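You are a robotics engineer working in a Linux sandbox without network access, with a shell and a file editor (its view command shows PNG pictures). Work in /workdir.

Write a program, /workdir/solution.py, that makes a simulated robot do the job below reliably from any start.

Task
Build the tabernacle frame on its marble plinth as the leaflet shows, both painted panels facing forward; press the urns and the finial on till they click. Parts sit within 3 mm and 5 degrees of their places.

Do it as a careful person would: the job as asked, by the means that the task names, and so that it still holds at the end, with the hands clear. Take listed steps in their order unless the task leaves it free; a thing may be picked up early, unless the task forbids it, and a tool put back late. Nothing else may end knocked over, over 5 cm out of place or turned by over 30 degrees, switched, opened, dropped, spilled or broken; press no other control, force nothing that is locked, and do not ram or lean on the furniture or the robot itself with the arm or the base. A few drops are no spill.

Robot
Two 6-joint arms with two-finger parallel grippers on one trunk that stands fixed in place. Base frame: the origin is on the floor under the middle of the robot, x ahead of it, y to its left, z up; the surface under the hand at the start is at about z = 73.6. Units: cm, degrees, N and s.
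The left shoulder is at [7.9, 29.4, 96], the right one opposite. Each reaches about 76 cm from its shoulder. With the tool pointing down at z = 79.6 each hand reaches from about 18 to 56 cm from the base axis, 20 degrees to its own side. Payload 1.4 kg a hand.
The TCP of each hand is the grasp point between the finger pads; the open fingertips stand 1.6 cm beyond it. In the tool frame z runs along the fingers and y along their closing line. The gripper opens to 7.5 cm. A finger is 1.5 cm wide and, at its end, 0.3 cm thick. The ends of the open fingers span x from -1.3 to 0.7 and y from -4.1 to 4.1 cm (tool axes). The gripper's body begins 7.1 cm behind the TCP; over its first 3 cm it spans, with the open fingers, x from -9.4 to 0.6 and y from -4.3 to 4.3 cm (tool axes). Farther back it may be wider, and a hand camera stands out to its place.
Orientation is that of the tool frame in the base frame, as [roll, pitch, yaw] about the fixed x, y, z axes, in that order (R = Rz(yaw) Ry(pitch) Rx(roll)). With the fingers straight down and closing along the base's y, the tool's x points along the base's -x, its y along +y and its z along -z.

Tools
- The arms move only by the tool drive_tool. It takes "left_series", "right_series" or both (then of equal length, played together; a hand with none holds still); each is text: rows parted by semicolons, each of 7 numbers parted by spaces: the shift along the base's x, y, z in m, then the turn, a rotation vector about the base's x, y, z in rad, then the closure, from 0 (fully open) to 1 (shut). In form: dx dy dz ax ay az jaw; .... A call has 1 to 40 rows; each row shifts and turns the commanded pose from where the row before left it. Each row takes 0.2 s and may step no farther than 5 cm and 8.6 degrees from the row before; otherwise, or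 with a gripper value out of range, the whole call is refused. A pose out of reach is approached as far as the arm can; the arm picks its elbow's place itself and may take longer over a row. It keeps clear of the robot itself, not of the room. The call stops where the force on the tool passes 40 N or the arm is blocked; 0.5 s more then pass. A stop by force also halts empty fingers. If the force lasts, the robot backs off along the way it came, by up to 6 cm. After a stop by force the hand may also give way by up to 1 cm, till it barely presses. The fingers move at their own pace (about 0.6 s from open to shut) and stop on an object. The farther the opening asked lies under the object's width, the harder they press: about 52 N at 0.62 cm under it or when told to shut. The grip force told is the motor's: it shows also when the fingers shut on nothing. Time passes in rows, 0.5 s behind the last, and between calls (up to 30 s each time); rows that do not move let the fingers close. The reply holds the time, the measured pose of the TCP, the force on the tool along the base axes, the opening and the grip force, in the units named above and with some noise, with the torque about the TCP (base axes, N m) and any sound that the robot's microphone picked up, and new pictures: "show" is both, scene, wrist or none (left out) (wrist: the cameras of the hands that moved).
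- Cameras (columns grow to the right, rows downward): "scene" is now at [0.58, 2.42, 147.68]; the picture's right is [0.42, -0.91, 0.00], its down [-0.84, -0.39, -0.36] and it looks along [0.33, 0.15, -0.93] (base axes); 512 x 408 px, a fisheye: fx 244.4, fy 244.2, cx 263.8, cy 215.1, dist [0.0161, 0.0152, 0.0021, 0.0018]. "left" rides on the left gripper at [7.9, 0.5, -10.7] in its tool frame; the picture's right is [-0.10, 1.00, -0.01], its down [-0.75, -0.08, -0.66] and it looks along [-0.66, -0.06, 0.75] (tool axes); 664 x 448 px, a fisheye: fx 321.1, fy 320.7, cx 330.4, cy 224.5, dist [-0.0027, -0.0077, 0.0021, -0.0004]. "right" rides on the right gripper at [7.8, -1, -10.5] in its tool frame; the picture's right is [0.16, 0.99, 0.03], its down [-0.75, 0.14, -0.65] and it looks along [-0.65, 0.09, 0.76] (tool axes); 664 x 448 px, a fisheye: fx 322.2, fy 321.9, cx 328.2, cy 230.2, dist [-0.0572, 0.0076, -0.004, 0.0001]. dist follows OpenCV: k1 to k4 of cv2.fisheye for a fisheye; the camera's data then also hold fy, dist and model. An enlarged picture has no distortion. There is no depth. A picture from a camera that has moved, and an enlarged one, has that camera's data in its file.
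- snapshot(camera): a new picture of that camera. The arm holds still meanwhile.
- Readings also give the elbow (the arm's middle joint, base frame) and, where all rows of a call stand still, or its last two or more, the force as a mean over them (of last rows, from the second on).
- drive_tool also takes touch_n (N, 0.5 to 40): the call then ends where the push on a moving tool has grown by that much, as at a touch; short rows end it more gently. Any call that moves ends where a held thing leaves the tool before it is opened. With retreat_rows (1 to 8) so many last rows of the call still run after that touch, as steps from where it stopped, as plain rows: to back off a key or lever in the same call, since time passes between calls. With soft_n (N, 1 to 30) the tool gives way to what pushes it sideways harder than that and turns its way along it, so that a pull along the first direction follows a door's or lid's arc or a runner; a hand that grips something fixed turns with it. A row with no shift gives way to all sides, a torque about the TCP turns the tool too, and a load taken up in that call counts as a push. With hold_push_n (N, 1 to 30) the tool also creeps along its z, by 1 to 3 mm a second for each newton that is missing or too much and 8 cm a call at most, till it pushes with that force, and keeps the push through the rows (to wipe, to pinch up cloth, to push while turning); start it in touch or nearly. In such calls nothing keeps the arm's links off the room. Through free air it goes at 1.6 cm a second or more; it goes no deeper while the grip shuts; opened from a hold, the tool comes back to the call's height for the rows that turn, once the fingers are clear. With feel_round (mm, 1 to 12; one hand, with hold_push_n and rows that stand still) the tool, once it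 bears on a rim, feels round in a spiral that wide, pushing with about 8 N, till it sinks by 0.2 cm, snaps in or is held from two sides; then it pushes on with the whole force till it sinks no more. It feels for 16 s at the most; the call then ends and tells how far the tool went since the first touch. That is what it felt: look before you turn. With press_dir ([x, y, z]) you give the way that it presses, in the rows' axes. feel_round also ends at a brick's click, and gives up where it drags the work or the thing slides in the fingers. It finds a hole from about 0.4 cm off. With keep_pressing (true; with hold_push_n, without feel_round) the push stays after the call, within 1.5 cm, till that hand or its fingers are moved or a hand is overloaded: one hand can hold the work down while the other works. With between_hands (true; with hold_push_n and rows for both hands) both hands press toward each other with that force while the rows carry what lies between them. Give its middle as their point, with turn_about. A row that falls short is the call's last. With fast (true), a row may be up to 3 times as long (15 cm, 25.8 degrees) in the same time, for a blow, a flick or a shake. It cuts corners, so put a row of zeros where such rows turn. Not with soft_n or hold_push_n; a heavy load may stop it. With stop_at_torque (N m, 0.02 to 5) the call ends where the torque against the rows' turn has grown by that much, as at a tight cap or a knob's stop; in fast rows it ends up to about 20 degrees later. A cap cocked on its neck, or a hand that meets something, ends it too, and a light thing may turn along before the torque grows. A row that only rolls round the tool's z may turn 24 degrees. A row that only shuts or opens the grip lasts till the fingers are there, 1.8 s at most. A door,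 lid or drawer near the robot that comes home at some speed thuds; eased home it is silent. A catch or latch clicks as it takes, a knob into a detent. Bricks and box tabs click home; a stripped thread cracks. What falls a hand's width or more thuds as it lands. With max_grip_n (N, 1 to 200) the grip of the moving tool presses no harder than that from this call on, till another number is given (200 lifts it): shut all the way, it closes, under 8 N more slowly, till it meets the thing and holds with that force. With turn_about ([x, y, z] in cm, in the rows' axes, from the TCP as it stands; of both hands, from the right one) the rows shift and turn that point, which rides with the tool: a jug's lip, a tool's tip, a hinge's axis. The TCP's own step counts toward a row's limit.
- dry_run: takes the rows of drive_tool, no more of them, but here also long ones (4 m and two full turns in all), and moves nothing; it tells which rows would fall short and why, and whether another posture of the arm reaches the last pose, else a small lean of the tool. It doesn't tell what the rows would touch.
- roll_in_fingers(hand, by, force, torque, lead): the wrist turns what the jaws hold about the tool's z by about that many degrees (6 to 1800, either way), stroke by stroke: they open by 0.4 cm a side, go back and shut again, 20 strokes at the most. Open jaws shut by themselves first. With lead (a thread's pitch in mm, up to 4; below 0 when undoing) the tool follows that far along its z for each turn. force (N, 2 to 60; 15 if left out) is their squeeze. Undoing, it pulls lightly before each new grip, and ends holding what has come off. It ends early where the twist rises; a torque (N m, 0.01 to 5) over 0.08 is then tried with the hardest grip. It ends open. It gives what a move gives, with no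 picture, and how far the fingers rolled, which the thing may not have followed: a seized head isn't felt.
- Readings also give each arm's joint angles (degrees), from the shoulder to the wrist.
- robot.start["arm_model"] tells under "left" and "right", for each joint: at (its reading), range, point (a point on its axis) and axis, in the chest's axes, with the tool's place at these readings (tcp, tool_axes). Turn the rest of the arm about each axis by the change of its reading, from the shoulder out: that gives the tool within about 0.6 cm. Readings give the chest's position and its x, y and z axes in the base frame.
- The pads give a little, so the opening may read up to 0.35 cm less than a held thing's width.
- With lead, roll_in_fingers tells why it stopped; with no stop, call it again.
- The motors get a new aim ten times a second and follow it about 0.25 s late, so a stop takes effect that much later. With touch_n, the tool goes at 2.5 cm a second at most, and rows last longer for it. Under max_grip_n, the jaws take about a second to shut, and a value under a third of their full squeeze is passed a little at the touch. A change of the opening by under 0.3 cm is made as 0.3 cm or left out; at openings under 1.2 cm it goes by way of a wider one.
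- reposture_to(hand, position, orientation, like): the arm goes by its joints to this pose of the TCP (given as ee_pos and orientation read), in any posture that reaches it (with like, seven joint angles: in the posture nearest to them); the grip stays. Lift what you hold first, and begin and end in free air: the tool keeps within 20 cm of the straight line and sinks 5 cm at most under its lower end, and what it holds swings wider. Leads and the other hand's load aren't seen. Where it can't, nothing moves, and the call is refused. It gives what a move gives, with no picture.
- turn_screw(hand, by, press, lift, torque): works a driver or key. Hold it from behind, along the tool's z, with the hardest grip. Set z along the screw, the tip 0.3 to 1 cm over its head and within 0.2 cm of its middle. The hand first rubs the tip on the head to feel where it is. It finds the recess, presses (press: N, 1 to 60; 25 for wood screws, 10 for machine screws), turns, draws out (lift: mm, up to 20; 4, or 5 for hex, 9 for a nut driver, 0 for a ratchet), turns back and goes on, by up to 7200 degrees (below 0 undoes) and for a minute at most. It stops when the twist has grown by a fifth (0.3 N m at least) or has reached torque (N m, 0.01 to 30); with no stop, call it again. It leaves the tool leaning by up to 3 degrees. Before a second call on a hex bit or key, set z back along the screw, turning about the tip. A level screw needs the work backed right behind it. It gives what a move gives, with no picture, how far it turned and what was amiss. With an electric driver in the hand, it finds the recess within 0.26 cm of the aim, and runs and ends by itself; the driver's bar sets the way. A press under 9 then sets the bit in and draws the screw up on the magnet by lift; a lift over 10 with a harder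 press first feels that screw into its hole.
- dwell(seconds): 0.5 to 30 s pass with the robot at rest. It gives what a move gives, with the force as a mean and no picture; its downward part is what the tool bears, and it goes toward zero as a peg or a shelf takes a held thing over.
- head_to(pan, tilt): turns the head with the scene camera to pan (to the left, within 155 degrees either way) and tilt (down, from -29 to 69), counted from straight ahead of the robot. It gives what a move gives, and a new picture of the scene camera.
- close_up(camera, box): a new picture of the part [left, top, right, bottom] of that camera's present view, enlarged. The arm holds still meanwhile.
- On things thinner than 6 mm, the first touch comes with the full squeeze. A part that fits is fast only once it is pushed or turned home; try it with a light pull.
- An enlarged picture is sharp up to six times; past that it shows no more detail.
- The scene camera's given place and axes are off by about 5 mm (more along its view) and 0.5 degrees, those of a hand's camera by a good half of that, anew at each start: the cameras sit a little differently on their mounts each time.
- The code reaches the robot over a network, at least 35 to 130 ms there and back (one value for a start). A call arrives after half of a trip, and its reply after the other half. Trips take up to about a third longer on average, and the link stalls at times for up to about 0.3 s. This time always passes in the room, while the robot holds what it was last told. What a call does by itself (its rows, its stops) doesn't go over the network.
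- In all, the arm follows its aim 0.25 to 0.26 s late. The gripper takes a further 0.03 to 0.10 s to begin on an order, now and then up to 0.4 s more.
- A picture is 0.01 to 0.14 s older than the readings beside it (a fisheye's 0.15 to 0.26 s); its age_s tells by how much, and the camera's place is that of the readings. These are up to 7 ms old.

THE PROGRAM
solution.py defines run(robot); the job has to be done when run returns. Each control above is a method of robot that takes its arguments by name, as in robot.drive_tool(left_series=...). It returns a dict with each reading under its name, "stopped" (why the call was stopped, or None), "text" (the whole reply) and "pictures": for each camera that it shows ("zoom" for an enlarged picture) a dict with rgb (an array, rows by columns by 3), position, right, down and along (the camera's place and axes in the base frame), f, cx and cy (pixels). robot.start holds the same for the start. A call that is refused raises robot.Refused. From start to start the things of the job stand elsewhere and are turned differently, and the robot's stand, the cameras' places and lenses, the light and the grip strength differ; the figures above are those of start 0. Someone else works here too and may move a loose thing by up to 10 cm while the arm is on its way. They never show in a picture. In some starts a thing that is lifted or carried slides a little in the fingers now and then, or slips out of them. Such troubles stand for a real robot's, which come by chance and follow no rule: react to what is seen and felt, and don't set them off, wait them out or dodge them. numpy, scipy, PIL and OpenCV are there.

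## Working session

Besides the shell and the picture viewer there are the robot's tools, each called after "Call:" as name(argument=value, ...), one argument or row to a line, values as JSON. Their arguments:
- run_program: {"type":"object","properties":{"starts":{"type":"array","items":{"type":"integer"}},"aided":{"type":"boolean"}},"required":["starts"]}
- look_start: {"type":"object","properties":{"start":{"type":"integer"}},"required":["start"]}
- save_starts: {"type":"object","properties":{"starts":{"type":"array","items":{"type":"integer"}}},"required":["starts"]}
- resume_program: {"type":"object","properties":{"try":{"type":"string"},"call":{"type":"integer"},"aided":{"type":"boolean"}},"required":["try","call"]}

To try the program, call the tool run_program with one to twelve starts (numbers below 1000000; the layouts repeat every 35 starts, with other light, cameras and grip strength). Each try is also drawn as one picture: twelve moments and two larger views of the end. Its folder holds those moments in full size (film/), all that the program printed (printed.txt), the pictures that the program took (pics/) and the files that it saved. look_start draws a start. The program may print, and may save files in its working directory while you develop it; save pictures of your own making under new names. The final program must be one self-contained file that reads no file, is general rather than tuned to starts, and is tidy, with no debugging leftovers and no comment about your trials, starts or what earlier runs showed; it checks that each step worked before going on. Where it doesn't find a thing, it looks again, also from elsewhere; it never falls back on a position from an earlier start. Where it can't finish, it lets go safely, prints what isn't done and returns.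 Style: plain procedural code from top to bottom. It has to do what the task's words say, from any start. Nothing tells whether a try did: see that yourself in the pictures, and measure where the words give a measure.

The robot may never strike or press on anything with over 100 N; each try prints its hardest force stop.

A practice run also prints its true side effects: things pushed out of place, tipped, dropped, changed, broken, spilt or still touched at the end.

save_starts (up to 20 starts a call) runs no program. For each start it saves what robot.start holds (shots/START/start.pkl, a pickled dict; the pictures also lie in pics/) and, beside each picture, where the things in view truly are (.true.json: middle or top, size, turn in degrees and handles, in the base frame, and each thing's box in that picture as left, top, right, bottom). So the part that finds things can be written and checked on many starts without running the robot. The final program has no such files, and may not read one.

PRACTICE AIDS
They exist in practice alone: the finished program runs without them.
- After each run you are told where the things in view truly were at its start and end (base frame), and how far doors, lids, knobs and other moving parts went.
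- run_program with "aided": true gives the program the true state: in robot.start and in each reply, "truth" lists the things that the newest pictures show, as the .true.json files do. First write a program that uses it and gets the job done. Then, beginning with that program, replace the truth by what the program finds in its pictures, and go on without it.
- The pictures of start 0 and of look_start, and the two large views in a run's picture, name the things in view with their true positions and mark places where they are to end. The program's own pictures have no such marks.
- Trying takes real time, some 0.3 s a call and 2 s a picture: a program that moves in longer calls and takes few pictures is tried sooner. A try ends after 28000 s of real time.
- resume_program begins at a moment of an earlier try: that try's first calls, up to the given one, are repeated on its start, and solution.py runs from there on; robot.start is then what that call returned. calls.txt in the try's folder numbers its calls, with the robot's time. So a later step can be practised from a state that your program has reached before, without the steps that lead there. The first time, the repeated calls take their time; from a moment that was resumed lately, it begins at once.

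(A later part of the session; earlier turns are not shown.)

View /workdir/v/a.png

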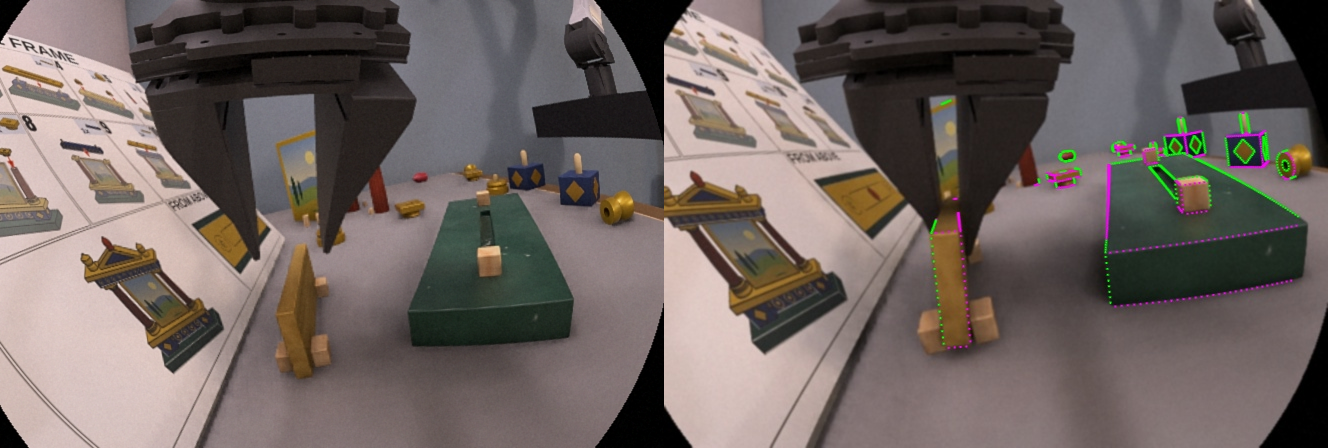

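```bash
cd /workdir && wc -l src/*.py && ls exp tools runs | head -100
```

```text
   16 src/00_head.py
   61 src/10_geom.py
  113 src/20_shapes.py
  120 src/25_kit.py
  210 src/30_camera.py
   95 src/40_fit.py
  206 src/50_find.py
  142 src/60_arm.py
   68 src/62_body.py
  183 src/65_move.py
  132 src/70_look.py
  190 src/80_plan.py
  142 src/82_stock.py
  212 src/85_skill.py
   70 src/90_run.py
 1960 total
exp:
dbg.py
e1.py
e2.py
e3.py
e4.py
lib0.py
survey0.py

runs:
002_start1
004_start0
005_start0
006_start0
007_start0
008_start0
009_start0
010_start1
010_start12
010_start20
010_start21
010_start23
010_start27
010_start28
010_start34
011_start1
012_start1
013_start1
014_start29
015_start29
016_start29
017_start29
018_start29
019_start29
020_start29
021_start29
022_start29
023_start29
024_start29
025_start0
025_start3
025_start5

tools:
allplan.sh
ba.py
bav.py
build.py
crop.py
dev.py
dims.py
errfit.py
lay.py
mkworlds.py
mont.py
sol.py
sum.py
tfind.py
tplan.py
```

```bash
cd /workdir && cat src/00_head.py src/10_geom.py src/20_shapes.py src/25_kit.py
```

```text
"""Build the tabernacle frame on its plinth with two soft arms.

Lengths are in cm and angles in degrees. A pose is a 4 x 4 matrix in the base frame.
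"""
import itertools
import re

import cv2
import numpy as np
from scipy import ndimage
from scipy.optimize import least_squares
from scipy.sparse.csgraph import dijkstra
from scipy.spatial import ConvexHull, cKDTree
from scipy.spatial.distance import cdist
from scipy.spatial.transform import Rotation


# ---------------------------------------------------------------- poses

X, Y, Z = np.eye(3)
inverse = np.linalg.inv


def length(v):
    return np.sqrt(dot(v, v))


def unit(v):
    return v / np.maximum(length(v), 1e-12)[..., None]


def dot(a, b):
    return np.einsum('...k,...k->...', a, b)


def pose(axes, position):
    matrix = np.eye(4)
    matrix[:3, :3], matrix[:3, 3] = axes, position
    return matrix


def shift(offset):
    return pose(np.eye(3), offset)


def turn(vector, about=np.zeros(3)):
    """Rotation by a rotation vector in degrees, about a point."""
    axes = Rotation.from_rotvec(vector, degrees=True).as_matrix()
    return pose(axes, about - axes @ about)


def turn_between(start, end):
    return Rotation.from_matrix(end[:3, :3] @ start[:3, :3].T).as_rotvec(degrees=True)


def moved(matrix, points):
    return np.asarray(points, float) @ matrix[:3, :3].T + matrix[:3, 3]


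def angle(a, b):
    return np.degrees(np.arccos(np.clip(dot(unit(a), unit(b)), -1, 1)))


def heading(v):
    return np.degrees(np.arctan2(v[..., 1], v[..., 0]))


def compass(count):
    a = np.arange(count) * 2 * np.pi / count
    return np.stack([np.cos(a), np.sin(a), 0 * a], -1)


def spaced(a, b, step):
    """Points along a segment, none of them on its ends."""
    count = int(length(b - a) / step) + 1
    return a + ((np.arange(count) + 0.5) / count)[:, None] * (b - a)


# ---------------------------------------------------------------- shapes
# A shape is made of convex solids (they hide and they collide), edge samples (point, tangent,
# the two faces' normals, bevel), flank samples of turned surfaces (centre, radius, normal)
# and skin samples (point, normal, paint).

GOLD, BLUE, RED, MARBLE, SKY, PLAIN = range(6)
EDGE_STEP, SKIN_STEP = 0.22, 0.55


def table(*columns):
    """Samples from columns that hold a row for each sample or one row for all."""
    columns = [np.atleast_2d(np.asarray(c, float)) for c in columns]
    return np.hstack([np.broadcast_to(c, (len(columns[0]), c.shape[1])) for c in columns])


def piece(solids=(), edges=(), skin=(), patches=()):
    return {'solids': list(solids), 'edges': list(edges), 'flanks': [], 'skin': list(skin), 'patches': list(patches)}


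def edge(a, b, first, second, bevel=0.0):
    inset = bevel * (first + second) / (1 + first @ second)
    along = unit(b - a)
    return table(spaced(a + bevel * along, b - bevel * along, EDGE_STEP) - inset, along, first, second, bevel)


def face_skin(corners, normal, paint):
    if paint == PLAIN:
        return np.zeros((0, 7))
    u = unit(corners[1] - corners[0])
    frame = np.stack([u, np.cross(normal, u)])
    flat = (corners - corners[0]) @ frame.T
    lines = [spaced(flat.min(0)[[k]], flat.max(0)[[k]], SKIN_STEP)[:, 0] for k in range(2)]
    grid = np.stack(np.meshgrid(*lines), -1).reshape(-1, 2)
    sides = ConvexHull(flat).equations
    grid = grid[(grid @ sides[:, :2].T + sides[:, 2]).max(1) < 0]
    return table(corners[0] + grid @ frame, normal, paint)


def prism(outline, sweep, paint, bevel):
    """A convex outline, anticlockwise about the vector along which it is swept."""
    low, axis = np.array(outline, float), unit(sweep)
    normals = unit(np.cross(np.roll(low, -1, 0) - low, axis))
    edges, skin = [], [face_skin(low, -axis, paint), face_skin(low + sweep, axis, paint)]
    for k, (a, b) in enumerate(zip(low, np.roll(low, -1, 0))):
        edges += [edge(a, b, normals[k], -axis, bevel), edge(a + sweep, b + sweep, normals[k], axis, bevel),
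                  edge(a, a + sweep, normals[k - 1], normals[k], bevel)]
        skin.append(face_skin(np.array([a, b, b + sweep, a + sweep]), normals[k], paint))
    corners = np.vstack([low, low + sweep])
    return piece([corners - 0.3 * bevel * np.sign(corners - corners.mean(0))], edges, skin=skin)


def rectangle(long, wide, z, x=0.0, y=0.0):
    return np.array([[x + i * long / 2, y + j * wide / 2, z] for i, j in ((-1, -1), (1, -1), (1, 1), (-1, 1))])


def block(long, wide, foot, top, paint, bevel=0.0, x=0.0, y=0.0):
    return prism(rectangle(long, wide, foot, x, y), (top - foot) * Z, paint, bevel)


def rim(centre, radius, first, second):
    """A circular edge; the faces' normals are given as (outward, upward)."""
    out = compass(max(12, int(2 * np.pi * radius / EDGE_STEP)))
    return table(centre + radius * out, np.cross(Z, out), first[0] * out + first[1] * Z,
                 second[0] * out + second[1] * Z, 0)


def turned(profile, paint, x=0.0):
    """A solid of revolution from (radius, height) pairs, foot first."""
    profile = np.array(profile, float)
    normals = np.vstack([[0, -1], unit(np.diff(profile, axis=0))[:, ::-1] * [1, -1], [0, 1]])
    made, out = piece(), compass(12)
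    for k, (radius, z) in enumerate(profile):
        if normals[k] @ normals[k + 1] < 0.75:
            made['edges'].append(rim(x * X + z * Z, radius, normals[k], normals[k + 1]))
    for a, b, normal in zip(profile, profile[1:], normals[1:]):
        made['solids'].append(np.vstack([x * X + z * Z + radius * out for radius, z in (a, b)]))
        made['flanks'] += [table(x * X + z * Z, radius, normal) for radius, z in spaced(a, b, EDGE_STEP * 0.7)]
        made['skin'] += [table(x * X + z * Z + radius * out, normal[0] * out + normal[1] * Z, paint)
                         for radius, z in spaced(a, b, SKIN_STEP)]
    return made


def marking(corners, normal, paint=PLAIN):
    """A convex patch on a face."""
    corners = np.array(corners, float)
    bounds = ConvexHull(np.vstack([corners - 0.05 * normal, corners + 0.05 * normal])).equations
    return piece(edges=[edge(a, b, normal, normal) for a, b in zip(corners, np.roll(corners, -1, 0))],
                 patches=[(bounds, paint)])


def bore(radius, z, x=0.0, up=1):
    return piece(edges=[rim(x * X + z * Z, radius, (0, up), (0, up))])


def shape(pieces, scale=1.0):
    def joined(key, width, lengths):
        rows = np.vstack([np.zeros((0, width))] + [r for p in pieces for r in p[key]])
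        rows[:, lengths] *= scale
        return rows

    solids = [s * scale for p in pieces for s in p['solids']]
    planes = [np.unique(ConvexHull(s).equations.round(5), axis=0) for s in solids]
    most, corners = max(map(len, planes)), np.vstack(solids)
    low, high = corners.min(0), corners.max(0)
    middle, skin = (low + high) / 2, joined('skin', 7, [0, 1, 2])
    for bounds, paint in (patch for p in pieces for patch in p['patches']):
        skin[(skin[:, :3] / scale @ bounds[:, :3].T + bounds[:, 3]).max(1) < 0, 6] = paint
    return {'planes': np.array([p[np.arange(most) % len(p)] for p in planes]),
            'boxes': np.array([[s.min(0), s.max(0)] for s in solids]),
            'corners': corners, 'middle': middle, 'size': high - low, 'radius': length(corners - middle).max(),
            'edges': joined('edges', 13, [0, 1, 2, 12]), 'flanks': joined('flanks', 6, [0, 1, 2, 3]), 'skin': skin}


# ---------------------------------------------------------------- the kit
# Nominal sizes. Each part's origin is the middle of its foot, x runs along the frame, -y is the front.

ENDS = (-1, 1)
SPAN, URN_SPAN, TENON_SPAN, HOLE = 7.5, 8.3, 3.4, 0.44


def peg(foot, top, x=0.0):
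    return turned([(0.4, foot), (0.4, top - 0.265), (0.245, top)], PLAIN, x)


def painting(wide, forward, foot, top, paint):
    corners = [(-wide / 2, -forward, foot), (wide / 2, -forward, foot), (wide / 2, -forward, top), (-wide / 2, -forward, top)]
    return piece(patches=marking(corners, -Y, paint)['patches'])


def kit_pieces():
    gable = [(6.4, 0), (6.4, 0.7), (1.05, 3.6), (-1.05, 3.6), (-6.4, 0.7), (-6.4, 0)]
    field = [(4.72, 0.63), (0.3, 2.95), (-0.3, 2.95), (-4.72, 0.63)]
    return {
        'plinth': [block(22, 7.5, 0, 2, MARBLE, 0.05), marking(rectangle(10.94, 0.87, 2), Z)]
        + [block(1.25, 1.25, 2, 3.2, PLAIN, 0.12, end * SPAN) for end in ENDS],
        'landscape': [block(10.6, 1, 0, 13.1, GOLD, 0.05), painting(9.6, 0.5, 2.5, 12.6, PLAIN),
                      painting(8.6, 0.5, 10.2, 12.2, SKY)],
        'sill': [block(20.6, 5.2, 0, 1.2, GOLD, 0.1), marking(rectangle(10.84, 1.19, 1.2), Z)]
        + [bore(HOLE, 1.2, end * SPAN) for end in ENDS] + [bore(HOLE, 0, end * SPAN, -1) for end in ENDS],
        'cornice': [block(21.4, 5.6, 0, 1, GOLD, 0.1)]
        + [block(0.8, 0.8, 1, 1.8, PLAIN, 0.12, end * TENON_SPAN) for end in ENDS]
        + [bore(HOLE, 1, end * URN_SPAN) for end in ENDS] + [bore(HOLE, 0, end * URN_SPAN, -1) for end in ENDS],
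        'frieze': [block(19, 3.8, 0, 2.2, BLUE, 0.1)] + [peg(2.2, 4.1, end * URN_SPAN) for end in ENDS]
        + [bore(HOLE, 0, end * SPAN, -1) for end in ENDS] + [painting(19, end * 1.9, 0, 2.2, PLAIN) for end in ENDS],
        'pediment': [prism([(x, 1.2, z) for x, z in gable], -2.4 * Y, GOLD, 0.08), peg(3.6, 4.5)]
        + [marking([(x, end * 1.21, z) for x, z in field], end * Y, BLUE) for end in ENDS],
        'apron': [block(10.8, 0.8, 0, 3.55, GOLD, 0.05), painting(10.4, 0.4, 0.2, 3.35, BLUE)],
        'column': [turned([(1.06, 0), (0.92, 9.2)], RED), peg(9.2, 11.7), bore(HOLE, 0, up=-1)],
        'pedestal': [block(3.8, 3.8, 0, 3, BLUE, 0.1), peg(3, 5)]
        + [marking([1.91 * n + 1.5 * Z + 1.15 * v for v in (Z, np.cross(Z, n), -Z, np.cross(n, Z))], n, GOLD)
           for n in compass(4)],
        'capital': [turned([(1.03, 0), (1.03, 0.82)], GOLD), block(3, 3, 0.82, 1.6, GOLD, 0.08),
                    bore(HOLE, 1.6), bore(HOLE, 0, up=-1)],
        'base': [turned([(1.52, 0), (1.52, 0.77), (1.3, 0.91), (1.42, 1.23), (1.28, 1.6)], GOLD), peg(1.6, 2.5),
                 bore(HOLE, 0, up=-1)],
        'urn': [turned([(1.04, 0), (1.04, 0.91), (0.85, 1.2), (1.19, 1.9), (1.19, 2.58), (0.69, 2.89), (0.27, 3.5)],
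                       GOLD), bore(0.4, 0, up=-1)],
        'finial': [turned([(0.91, 0), (0.91, 0.97), (1, 1.4), (0.86, 2.09), (0.19, 2.97)], RED), bore(0.4, 0, up=-1)],
    }


# How many there are of each kind, and in how many turns about z it looks the same (0: round).
COUNT = dict(plinth=1, landscape=1, sill=1, cornice=1, frieze=1, pediment=1, apron=1,
             column=2, pedestal=2, capital=2, base=2, urn=2, finial=1)
FOLDS = dict(plinth=2, landscape=1, sill=2, cornice=2, frieze=2, pediment=2, apron=1,
             column=0, pedestal=4, capital=4, base=0, urn=0, finial=0)

# The turns from upright in which each kind can rest, the likeliest first.
RESTS = dict(plinth=[0 * X], landscape=[0 * X, 90 * X, -90 * X], sill=[0 * X, 180 * X, 90 * X],
             cornice=[0 * X, 90 * X, 162 * X], frieze=[0 * X, 90 * X], pediment=[0 * X, 90 * X],
             apron=[0 * X, 90 * X, -90 * X], column=[0 * X, 91 * Y], pedestal=[0 * X, 90 * Y],
             capital=[0 * X, 180 * Y, 90 * Y], base=[0 * X, 92 * Y, 139 * Y], urn=[86 * Y, 0 * X],
             finial=[86 * Y, 0 * X])

MAT_SIZE, MAT_THICKNESS, MAT_BORDER = np.array([105.7, 53.7]), 0.83, 0.5


def mat_pieces():
    racks = [block(1.4, 0.8, 0, 1.2, PLAIN, 0, x + i * 3.9, y + j * gap)
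             for x, y, gap in ((0, 3.1, 0.9), (33, 3.35, 1.0)) for i in ENDS for j in ENDS]
    studs = [block(0.8, 0.8, 0, 1, PLAIN, 0, x, -4.5) for x in (27.7, 34.5)]
    return [block(*MAT_SIZE, -MAT_THICKNESS, 0, PLAIN), marking(rectangle(*MAT_SIZE - 2 * MAT_BORDER, 0), Z)], racks + studs


def bulk(*boxes):
    """A shape that only hides and collides, from boxes given by their ranges in x, y and z."""
    return shape([piece([np.array(list(itertools.product(*box)), float) for box in boxes])])


def furnish(world):
    """Build the shapes at the world's scale, and put the fixtures where the mat is."""
    scale, mat, at = world['scale'], world['mat'], world['mat']['pose']
    world['shapes'] = {kind: shape(pieces, scale) for kind, pieces in kit_pieces().items()}
    for part in world['parts']:
        part['shape'] = world['shapes'][part['kind']]
    mat['shape'], racks = (shape(pieces, scale) for pieces in mat_pieces())
    mat['shape']['edges'] = mat['shape']['edges'][::7]
    easel = np.array([(x, y, z) for x in (-21.5, 21.5) for y, z in ((-0.2, 0), (16.5, 0), (14.8, 26.6), (16.5, 26.6))])
    left, rear, right = -MAT_SIZE[0] * scale / 2 - 10, MAT_SIZE[1] * scale / 2 + 4, world['wall'] * scale
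    world['fixtures'] = [{'shape': racks, 'pose': at}, {'shape': shape([piece([easel])]), 'pose': at @ shift(7.2 * scale * Y)},
                         {'shape': bulk(((-10, 17), (-38, 38), (70, 90))), 'pose': np.eye(4)}]
    world['table'] = {'shape': bulk(((-150, 150), (-45, 90), (-20, -MAT_THICKNESS * scale))), 'pose': at}
    beyond = [((right, 150), (-120, 60), (-20, 150)), ((-100, 100), (rear, 90), (-20, 150)),
              ((-150, left), (0, 60), (-20, 40)), ((-150, left), (-45, 0), (-20, 4))]
    mast = {'shape': bulk(((-14, 0), (-6, 6), (80, 160)), ((-14, 7), (-9, 9), (138, 160))), 'pose': np.eye(4)}
    world['room'] = [world['table'], mast] + [{'shape': bulk(box), 'pose': at} for box in beyond]


def rescale(world, ratio):
    """Grow the world about the scene camera, which sees no difference."""
    eye = world['scene']['pose'][:3, 3]
    for item in world['parts'] + [world['mat']] + [seen for arm in world['arms'] for seen in arm['sightings']]:
        item['pose'] = shift((ratio - 1) * (item['pose'][:3, 3] - eye)) @ item['pose']
    world['scale'] *= ratio
    furnish(world)


def blockers(world):
    return world['parts'] + world['fixtures'] + [world['mat']]


def beyond_mat(world, points):
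    """How far outside the mat's ends and its long sides the points lie."""
    return np.abs(moved(inverse(world['mat']['pose']), points)[..., :2]) - MAT_SIZE * world['scale'] / 2


def settled(world, form, axes, place):
    """The pose of a shape let down with its middle over a place, till it touches the mat or the table."""
    at = pose(axes, place - axes @ form['middle'])
    points = moved(at, np.vstack([form['corners'], form['skin'][:, :3]]))
    floor = world['mat']['pose'][2, 3] - MAT_THICKNESS * world['scale'] * (beyond_mat(world, points).max(1) > 0)
    return shift((floor - points[:, 2]).max() * Z) @ at
```

```bash
cd /workdir && cat src/30_camera.py src/40_fit.py
```

```text
# ---------------------------------------------------------------- pictures

# Brightness and two hues; the hues weigh more, as shadows leave them alone.
TONES = np.float32([[0.22, 0.22, 0.22], [1.0, -1.0, 0.0], [0.5, 0.5, -1.0]]).T


def camera_pose(picture):
    axes = np.stack([picture['right'], picture['down'], picture['along']], 1)
    return pose(Rotation.from_matrix(axes).as_matrix(), picture['position'])


def make_view(picture, camera, balls=np.zeros((0, 4))):
    """A picture made ready for fitting. The camera is a dict that holds its pose; the balls stand for the arms."""
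    rgb = cv2.GaussianBlur(picture['rgb'].astype(np.float32), (0, 0), 0.8) + 30
    return {'camera': camera, 'balls': balls, 'size': np.array(rgb.shape[1::-1]), 'dist': picture.get('dist'),
            'focal': np.array([picture['f'], picture.get('fy', picture['f'])]),
            'centre': np.array([picture['cx'], picture['cy']]) - 0.5, 'rgb': rgb, 'tones': np.log(rgb) @ TONES}


def mosaic(tiles, focal=950):
    """One picture from enlarged pictures that share their camera's axes."""
    corners = np.array([(np.outer((0, 1), t['rgb'].shape[1::-1]) - [t['cx'], t['cy']]) * focal / t['f'] for t in tiles])
    low = corners[:, 0].min(0)
    size = (corners[:, 1].max(0) - low).astype(int)
    total = np.zeros((size[1], size[0], 4), np.float32)
    for tile, corner in zip(tiles, corners[:, 0] - low):
        ratio = focal / tile['f']
        feather = np.outer(*(np.bartlett(n) for n in tile['rgb'].shape[:2]))[..., None]
        total += cv2.warpAffine(np.dstack([tile['rgb'] * feather, feather]).astype(np.float32),
                                np.c_[ratio * np.eye(2), corner + (ratio - 1) / 2], size)
    return dict(tiles[0], rgb=total[..., :3] / np.maximum(total[..., 3:], 1e-9), f=focal, cx=-low[0], cy=-low[1])


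def eye_of(view):
    return view['camera']['pose'][:3, 3]


def lens_stretch(view, off):
    return 1 + sum(k * np.minimum(off, 1.3) ** (2 * n + 2) for n, k in enumerate(view['dist']))


def project(view, points):
    local = moved(inverse(view['camera']['pose']), points)
    if view['dist'] is None:
        flat = local[..., :2] / np.maximum(local[..., 2:], 1e-3)
    else:
        off = np.arctan2(length(local[..., :2]), local[..., 2])
        flat = unit(local[..., :2]) * (off * lens_stretch(view, off))[..., None]
    return view['centre'] + view['focal'] * flat


def sight_lines(view, pixels):
    flat = (np.asarray(pixels) - view['centre']) / view['focal']
    if view['dist'] is not None:
        off = bent = length(flat)
        for _ in range(4):
            off = bent / lens_stretch(view, off)
        flat = unit(flat) * np.tan(np.minimum(off, 1.5))[..., None]
    return unit(flat @ view['camera']['pose'][:3, :2].T + view['camera']['pose'][:3, 2])


def on_level(view, pixels, z):
    """Where the sight lines through the pixels meet a height."""
    lines = sight_lines(view, pixels)
    return eye_of(view) + lines * (z - eye_of(view)[2]) / np.minimum(lines[..., 2:], -0.01)


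def in_frame(view, pixels, border=3):
    inside = ((pixels > border) & (pixels < view['size'] - 1 - border)).all(-1)
    if view['dist'] is not None:
        inside &= length((pixels - view['centre']) / view['focal']) < 0.98
    return inside


def sample(image, pixels):
    flat = pixels.reshape(-1, 2).astype(np.float32)
    padded = np.resize(flat, (len(flat) // 1024 + 1, 1024, 2)) if len(flat) else np.zeros((1, 1, 2), np.float32)
    values = cv2.remap(image, padded, None, cv2.INTER_LINEAR, borderMode=cv2.BORDER_REPLICATE)
    return values.reshape(-1, *image.shape[2:])[:len(flat)].reshape(pixels.shape[:-1] + image.shape[2:])


def hidden(eye, points, things, balls):
    """Which of the points have one of the things or balls between them and the eye."""
    far = length(points - eye)
    rays = (points - eye) / far[:, None]

    def shadowed(spheres):
        middles, radii = spheres[:, :3] - eye, spheres[:, 3]
        depth = rays @ middles.T
        return (dot(middles, middles) - depth ** 2 < radii ** 2) & (depth - radii < far[:, None]) & (depth > -radii)

    covered = shadowed(balls[length(balls[:, :3] - eye) > balls[:, 3] + 1.5] + [0, 0, 0, 0.2]).any(1)
    spheres = np.array([[*middle_of(thing), thing['shape']['radius']] for thing in things]).reshape(-1, 4)
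    for thing, near in zip(things, shadowed(spheres).T):
        near = np.flatnonzero(near & ~covered)
        if len(near):
            normals, offsets = thing['shape']['planes'][..., :3], thing['shape']['planes'][..., 3]
            outside = normals @ ((eye - thing['pose'][:3, 3]) @ thing['pose'][:3, :3]) + offsets
            rate = normals @ (rays[near] @ thing['pose'][:3, :3]).T + 1e-12
            meet = -outside[..., None] / rate
            enter = np.where(rate < 0, meet, 0.0).max(1)
            leave = np.where(rate > 0, meet, np.inf).min(1)
            covered[near] = (np.minimum(leave, far[near]) - enter > 0.08).any(0)
    return covered


def middle_of(thing):
    return moved(thing['pose'], thing['shape']['middle'])


def visible(view, points, things):
    """The numbers of those points that a view shows."""
    keep = np.flatnonzero(in_frame(view, project(view, points)))
    return keep[~hidden(eye_of(view), points[keep], things, view['balls'])] if len(keep) else keep


def contour(thing, eye):
    """Points, tangents and weights of the edges that a thing turns to an eye, and the way out of its outline."""
    eye = moved(inverse(thing['pose']), eye)
    point, tangent, first, second, bevel = np.split(thing['shape']['edges'], [3, 6, 9, 12], 1)
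    sight = unit(eye - point)
    facing = np.sort([dot(first, sight), dot(second, sight)], 0)
    between, across = unit(first + second), unit(np.cross(tangent, sight))
    outline = facing[0] < 0
    across = across * (np.sign(dot(across, between)) * outline)[:, None]
    point = point + bevel * np.where(outline[:, None], across, between)
    bend = dot(first, second)
    weight = np.where(outline | (bend > 0.999), 1.0, 0.3 * (bend < 0.75)) * (facing[1] > 0.12)
    in_shade = np.minimum(first @ thing['pose'][2, :3], second @ thing['pose'][2, :3]) < -0.9
    weight *= np.where((np.abs(facing[0]) < 0.06) | in_shade, 0.3, 1)
    points, tangents, weights, ways_out = [point], [tangent], [weight], [across]
    centre, radius, outward, upward = np.split(thing['shape']['flanks'], [3, 4, 5], 1)
    level = (eye - centre) * [1, 1, 0]
    cosine = (radius - upward * (eye - centre)[:, 2:] / outward) / length(level)[:, None]
    for side in (-1, 1):
        out = cosine * unit(level) + side * np.sqrt(np.maximum(1 - cosine ** 2, 0)) * np.cross(Z, unit(level))
        points.append(centre + radius * out)
        tangents.append(outward * Z - upward * out)
        weights.append(1.0 * (np.abs(cosine[:, 0]) < 0.9))
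        ways_out.append(outward * out + upward * Z)
    weights = np.concatenate(weights)
    shown, axes = np.flatnonzero(weights), thing['pose'][:3, :3]
    return (moved(thing['pose'], np.vstack(points)[shown]), np.vstack(tangents)[shown] @ axes.T, weights[shown],
            np.vstack(ways_out)[shown] @ axes.T)


def seen_contour(view, thing, things):
    found = contour(thing, eye_of(view))
    keep = visible(view, found[0], things)
    return [column[keep] for column in found]


def seen_skin(view, thing, things):
    """Points and paints of the surface that a view shows."""
    skin = thing['shape']['skin']
    points, normals = moved(thing['pose'], skin[:, :3]), skin[:, 3:6] @ thing['pose'][:3, :3].T
    facing = np.flatnonzero((dot(normals, unit(eye_of(view) - points)) > 0.3) & (skin[:, 6] != PLAIN))
    keep = facing[visible(view, points[facing], things)]
    return points[keep], skin[keep, 6].astype(int)


def pixel_normals(view, points, tangents):
    pixels = project(view, points)
    along = unit(project(view, points + 0.01 * tangents) - pixels)
    return pixels, along[:, ::-1] * [1, -1]


def edge_candidates(view, pixels, normals, reach, count=4):
    """Offsets along each normal at which the picture has an edge running the right way, and their strengths."""
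    steps = np.arange(-reach - 2, reach + 3)
    along = normals[:, ::-1] * [1, -1]
    line = pixels[:, None] + steps[:, None] * normals[:, None]
    before, on, after = (sample(view['rgb'], line + k * along[:, None]) for k in (-1.5, 0, 1.5))
    profile = (before + on + after) / 3
    slope = (profile[:, 2:] - profile[:, :-2]) / 2
    left, peak, right, sideways = (length(change / profile[:, 2:-2] @ TONES) for change in
                                   (slope[:, :-2], slope[:, 1:-1], slope[:, 2:], (after - before)[:, 2:-2] / 3))
    vertex = 0.5 * (right - left) / np.maximum(2 * peak - left - right, 1e-6)
    strength = np.where((np.abs(vertex) < 0.75) & (peak > 0.012) & (peak > 1.5 * sideways), peak, 0)
    strength[:, 1:][strength[:, :-1] > 0] = 0
    offset = steps[2:-2] + vertex * (strength > 0)
    top = np.argsort(-strength, 1)[:, :count]
    return np.take_along_axis(offset, top, 1), np.take_along_axis(strength, top, 1)


def edge_field(view, blur):
    """Edge directions as doubled angles, nearly independent of contrast."""
    fields = view.setdefault('fields', {})
    if blur not in fields:
        gx, gy = (cv2.Sobel(view['tones'], cv2.CV_32F, 1 - k, k, scale=1 / 8) for k in range(2))
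        xx, yy, xy = dot(gx, gx), dot(gy, gy), dot(gx, gy)
        fields[blur] = cv2.GaussianBlur(np.dstack([xx - yy, 2 * xy]) / (xx + yy + 0.03 ** 2)[..., None], (0, 0), blur)
    return fields[blur]


def best_shift(view, found, blur, reach):
    """How well a contour covers the edges when best shifted, by up to so many pixels, and that shift."""
    points, tangents, weights = (column[::len(column) // 300 + 1] for column in found[:3])
    pixels, normals = pixel_normals(view, points, tangents)
    doubled = np.stack([normals[:, 0] ** 2 - normals[:, 1] ** 2, 2 * normals[:, 0] * normals[:, 1]], 1)
    count = int(reach / blur) + 1
    shifts = blur * np.mgrid[-count:count + 1, -count:count + 1].reshape(2, -1).T
    scores = np.einsum('snk,nk->s', sample(edge_field(view, blur), pixels + shifts[:, None]), doubled * weights[:, None])
    scores = scores / (weights.sum() + 5) - 1e-4 * length(shifts)
    return scores.max(), shifts[scores.argmax()]


def best(entries):
    return max(entries, key=lambda entry: entry[0])

# ---------------------------------------------------------------- fitting poses to edges

def among(item, items):
    return any(item is other for other in items)


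def without(items, *dropped):
    return [item for item in items if not among(item, dropped)]


def freedom(members, centre, shifts, turns, axes=np.eye(3)):
    """Things and cameras that may move as one, by about so many cm along and degrees about the axes."""
    basis = np.zeros((6, 6))
    basis[:3, :3], basis[3:, 3:] = axes * shifts, axes * np.radians(turns)
    return {'members': members, 'centre': np.array(centre), 'basis': basis}


def edge_matches(view, thing, things, spread):
    """For each contour point: how its edge moves with it in pixels per cm, the miss in pixels, and a weight."""
    points, tangents, weights, ways_out = seen_contour(view, thing, things)
    if len(points) < 5:
        return None
    pixels, normals = pixel_normals(view, points, tangents)
    rates = dot(project(view, points[:, None] + 0.01 * np.eye(3)) - pixels[:, None], normals[:, None]) / 0.01
    blur = np.maximum(spread * length(rates), 0.7)
    offsets, strengths = edge_candidates(view, pixels, normals, min(int(3 * np.median(blur)) + 1, 90))
    likely = strengths / (strengths + 0.06) * np.exp(-0.5 * (offsets / blur[:, None]) ** 2)
    top = np.arange(len(points)), likely.argmax(1)
    close = (strengths[top] > 0) & (np.abs(offsets[top]) < 0.8 + 0.05 * length(rates))
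    trust = weights * likely[top] / (likely.sum(1) + 0.15) / (0.25 + (0.02 * length(rates)) ** 2 + 0.05 * blur ** 2)
    return {'points': points, 'rates': rates, 'misses': offsets[top], 'trust': trust / 10,
            'shown': weights.sum(), 'matched': weights @ close}


def fit(views, targets, things, freedoms, spreads):
    """Move the freedoms' members till the targets' contours lie on the views' edges; gives the covariance."""
    amounts = np.zeros(6 * len(freedoms))
    for spread in spreads:
        normal, pull = np.eye(len(amounts)), -amounts
        for view, thing in itertools.product(views, targets):
            found = edge_matches(view, thing, things, spread)
            if found is not None:
                slopes = np.zeros((len(found['points']), len(amounts)))
                for k, free in enumerate(freedoms):
                    sense = among(thing, free['members']) - among(view['camera'], free['members'])
                    if sense:
                        levers = np.cross(found['points'] - free['centre'], found['rates'])
                        slopes[:, 6 * k:6 * k + 6] = sense * np.hstack([found['rates'], levers]) @ free['basis']
                normal = normal + slopes.T @ (slopes * found['trust'][:, None])
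                pull = pull + slopes.T @ (found['trust'] * found['misses'])
        steps = np.linalg.solve(normal, pull)
        amounts = amounts + steps
        for free, step in zip(freedoms, steps.reshape(-1, 6)):
            twist = free['basis'] @ step
            for member in free['members']:
                member['pose'] = shift(twist[:3]) @ turn(np.degrees(twist[3:]), free['centre']) @ member['pose']
            free['centre'] = free['centre'] + twist[:3]
    return inverse(normal)


def agreement(views, targets, things):
    """The share of the targets' visible contour that lies on edges, and the number of visible samples."""
    found = [edge_matches(view, thing, things, 0.04) for view in views for thing in targets]
    shown = sum(f['shown'] for f in found if f)
    return sum(f['matched'] for f in found if f) / max(shown, 1), shown


def swing_into_line(view, targets, things, degrees):
    """Turn a view's camera by up to so many degrees, till the contours roughly cover the edges."""
    found = group_contour(view, targets, things)
    camera, start, tried = view['camera'], view['camera']['pose'], []
    for roll in 1.5 * np.arange(-(degrees // 1.5), degrees // 1.5 + 1):
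        camera['pose'] = start @ turn(roll * Z)
        score, offset = best_shift(view, found, 2, np.radians(degrees) * view['focal'][0])
        right, down = np.degrees(offset / view['focal'])
        tried.append((score, camera['pose'] @ turn([down, -right, 0])))
    camera['pose'] = best(tried)[1]


def group_contour(view, group, things):
    return [np.concatenate(column) for column in zip(*(seen_contour(view, thing, things) for thing in group))]


def slide_into_line(view, group, others, reach, yaws):
    """Slide things on their level, by up to so many cm, till their contours roughly cover the edges."""
    middle, tried = middle_of(group[0]), []
    pixels = reach * view['focal'][0] / length(middle - eye_of(view))
    for yaw in yaws:
        trial = [dict(thing, pose=turn(yaw * Z, middle) @ thing['pose']) for thing in group]
        score, offset = best_shift(view, group_contour(view, trial, others + trial), int(pixels / 16) + 1, pixels)
        place = on_level(view, project(view, middle) + offset, middle[2])
        tried.append((score, shift(place - middle) @ turn(yaw * Z, middle)))
    for thing in group:
        thing['pose'] = best(tried)[1] @ thing['pose']
```

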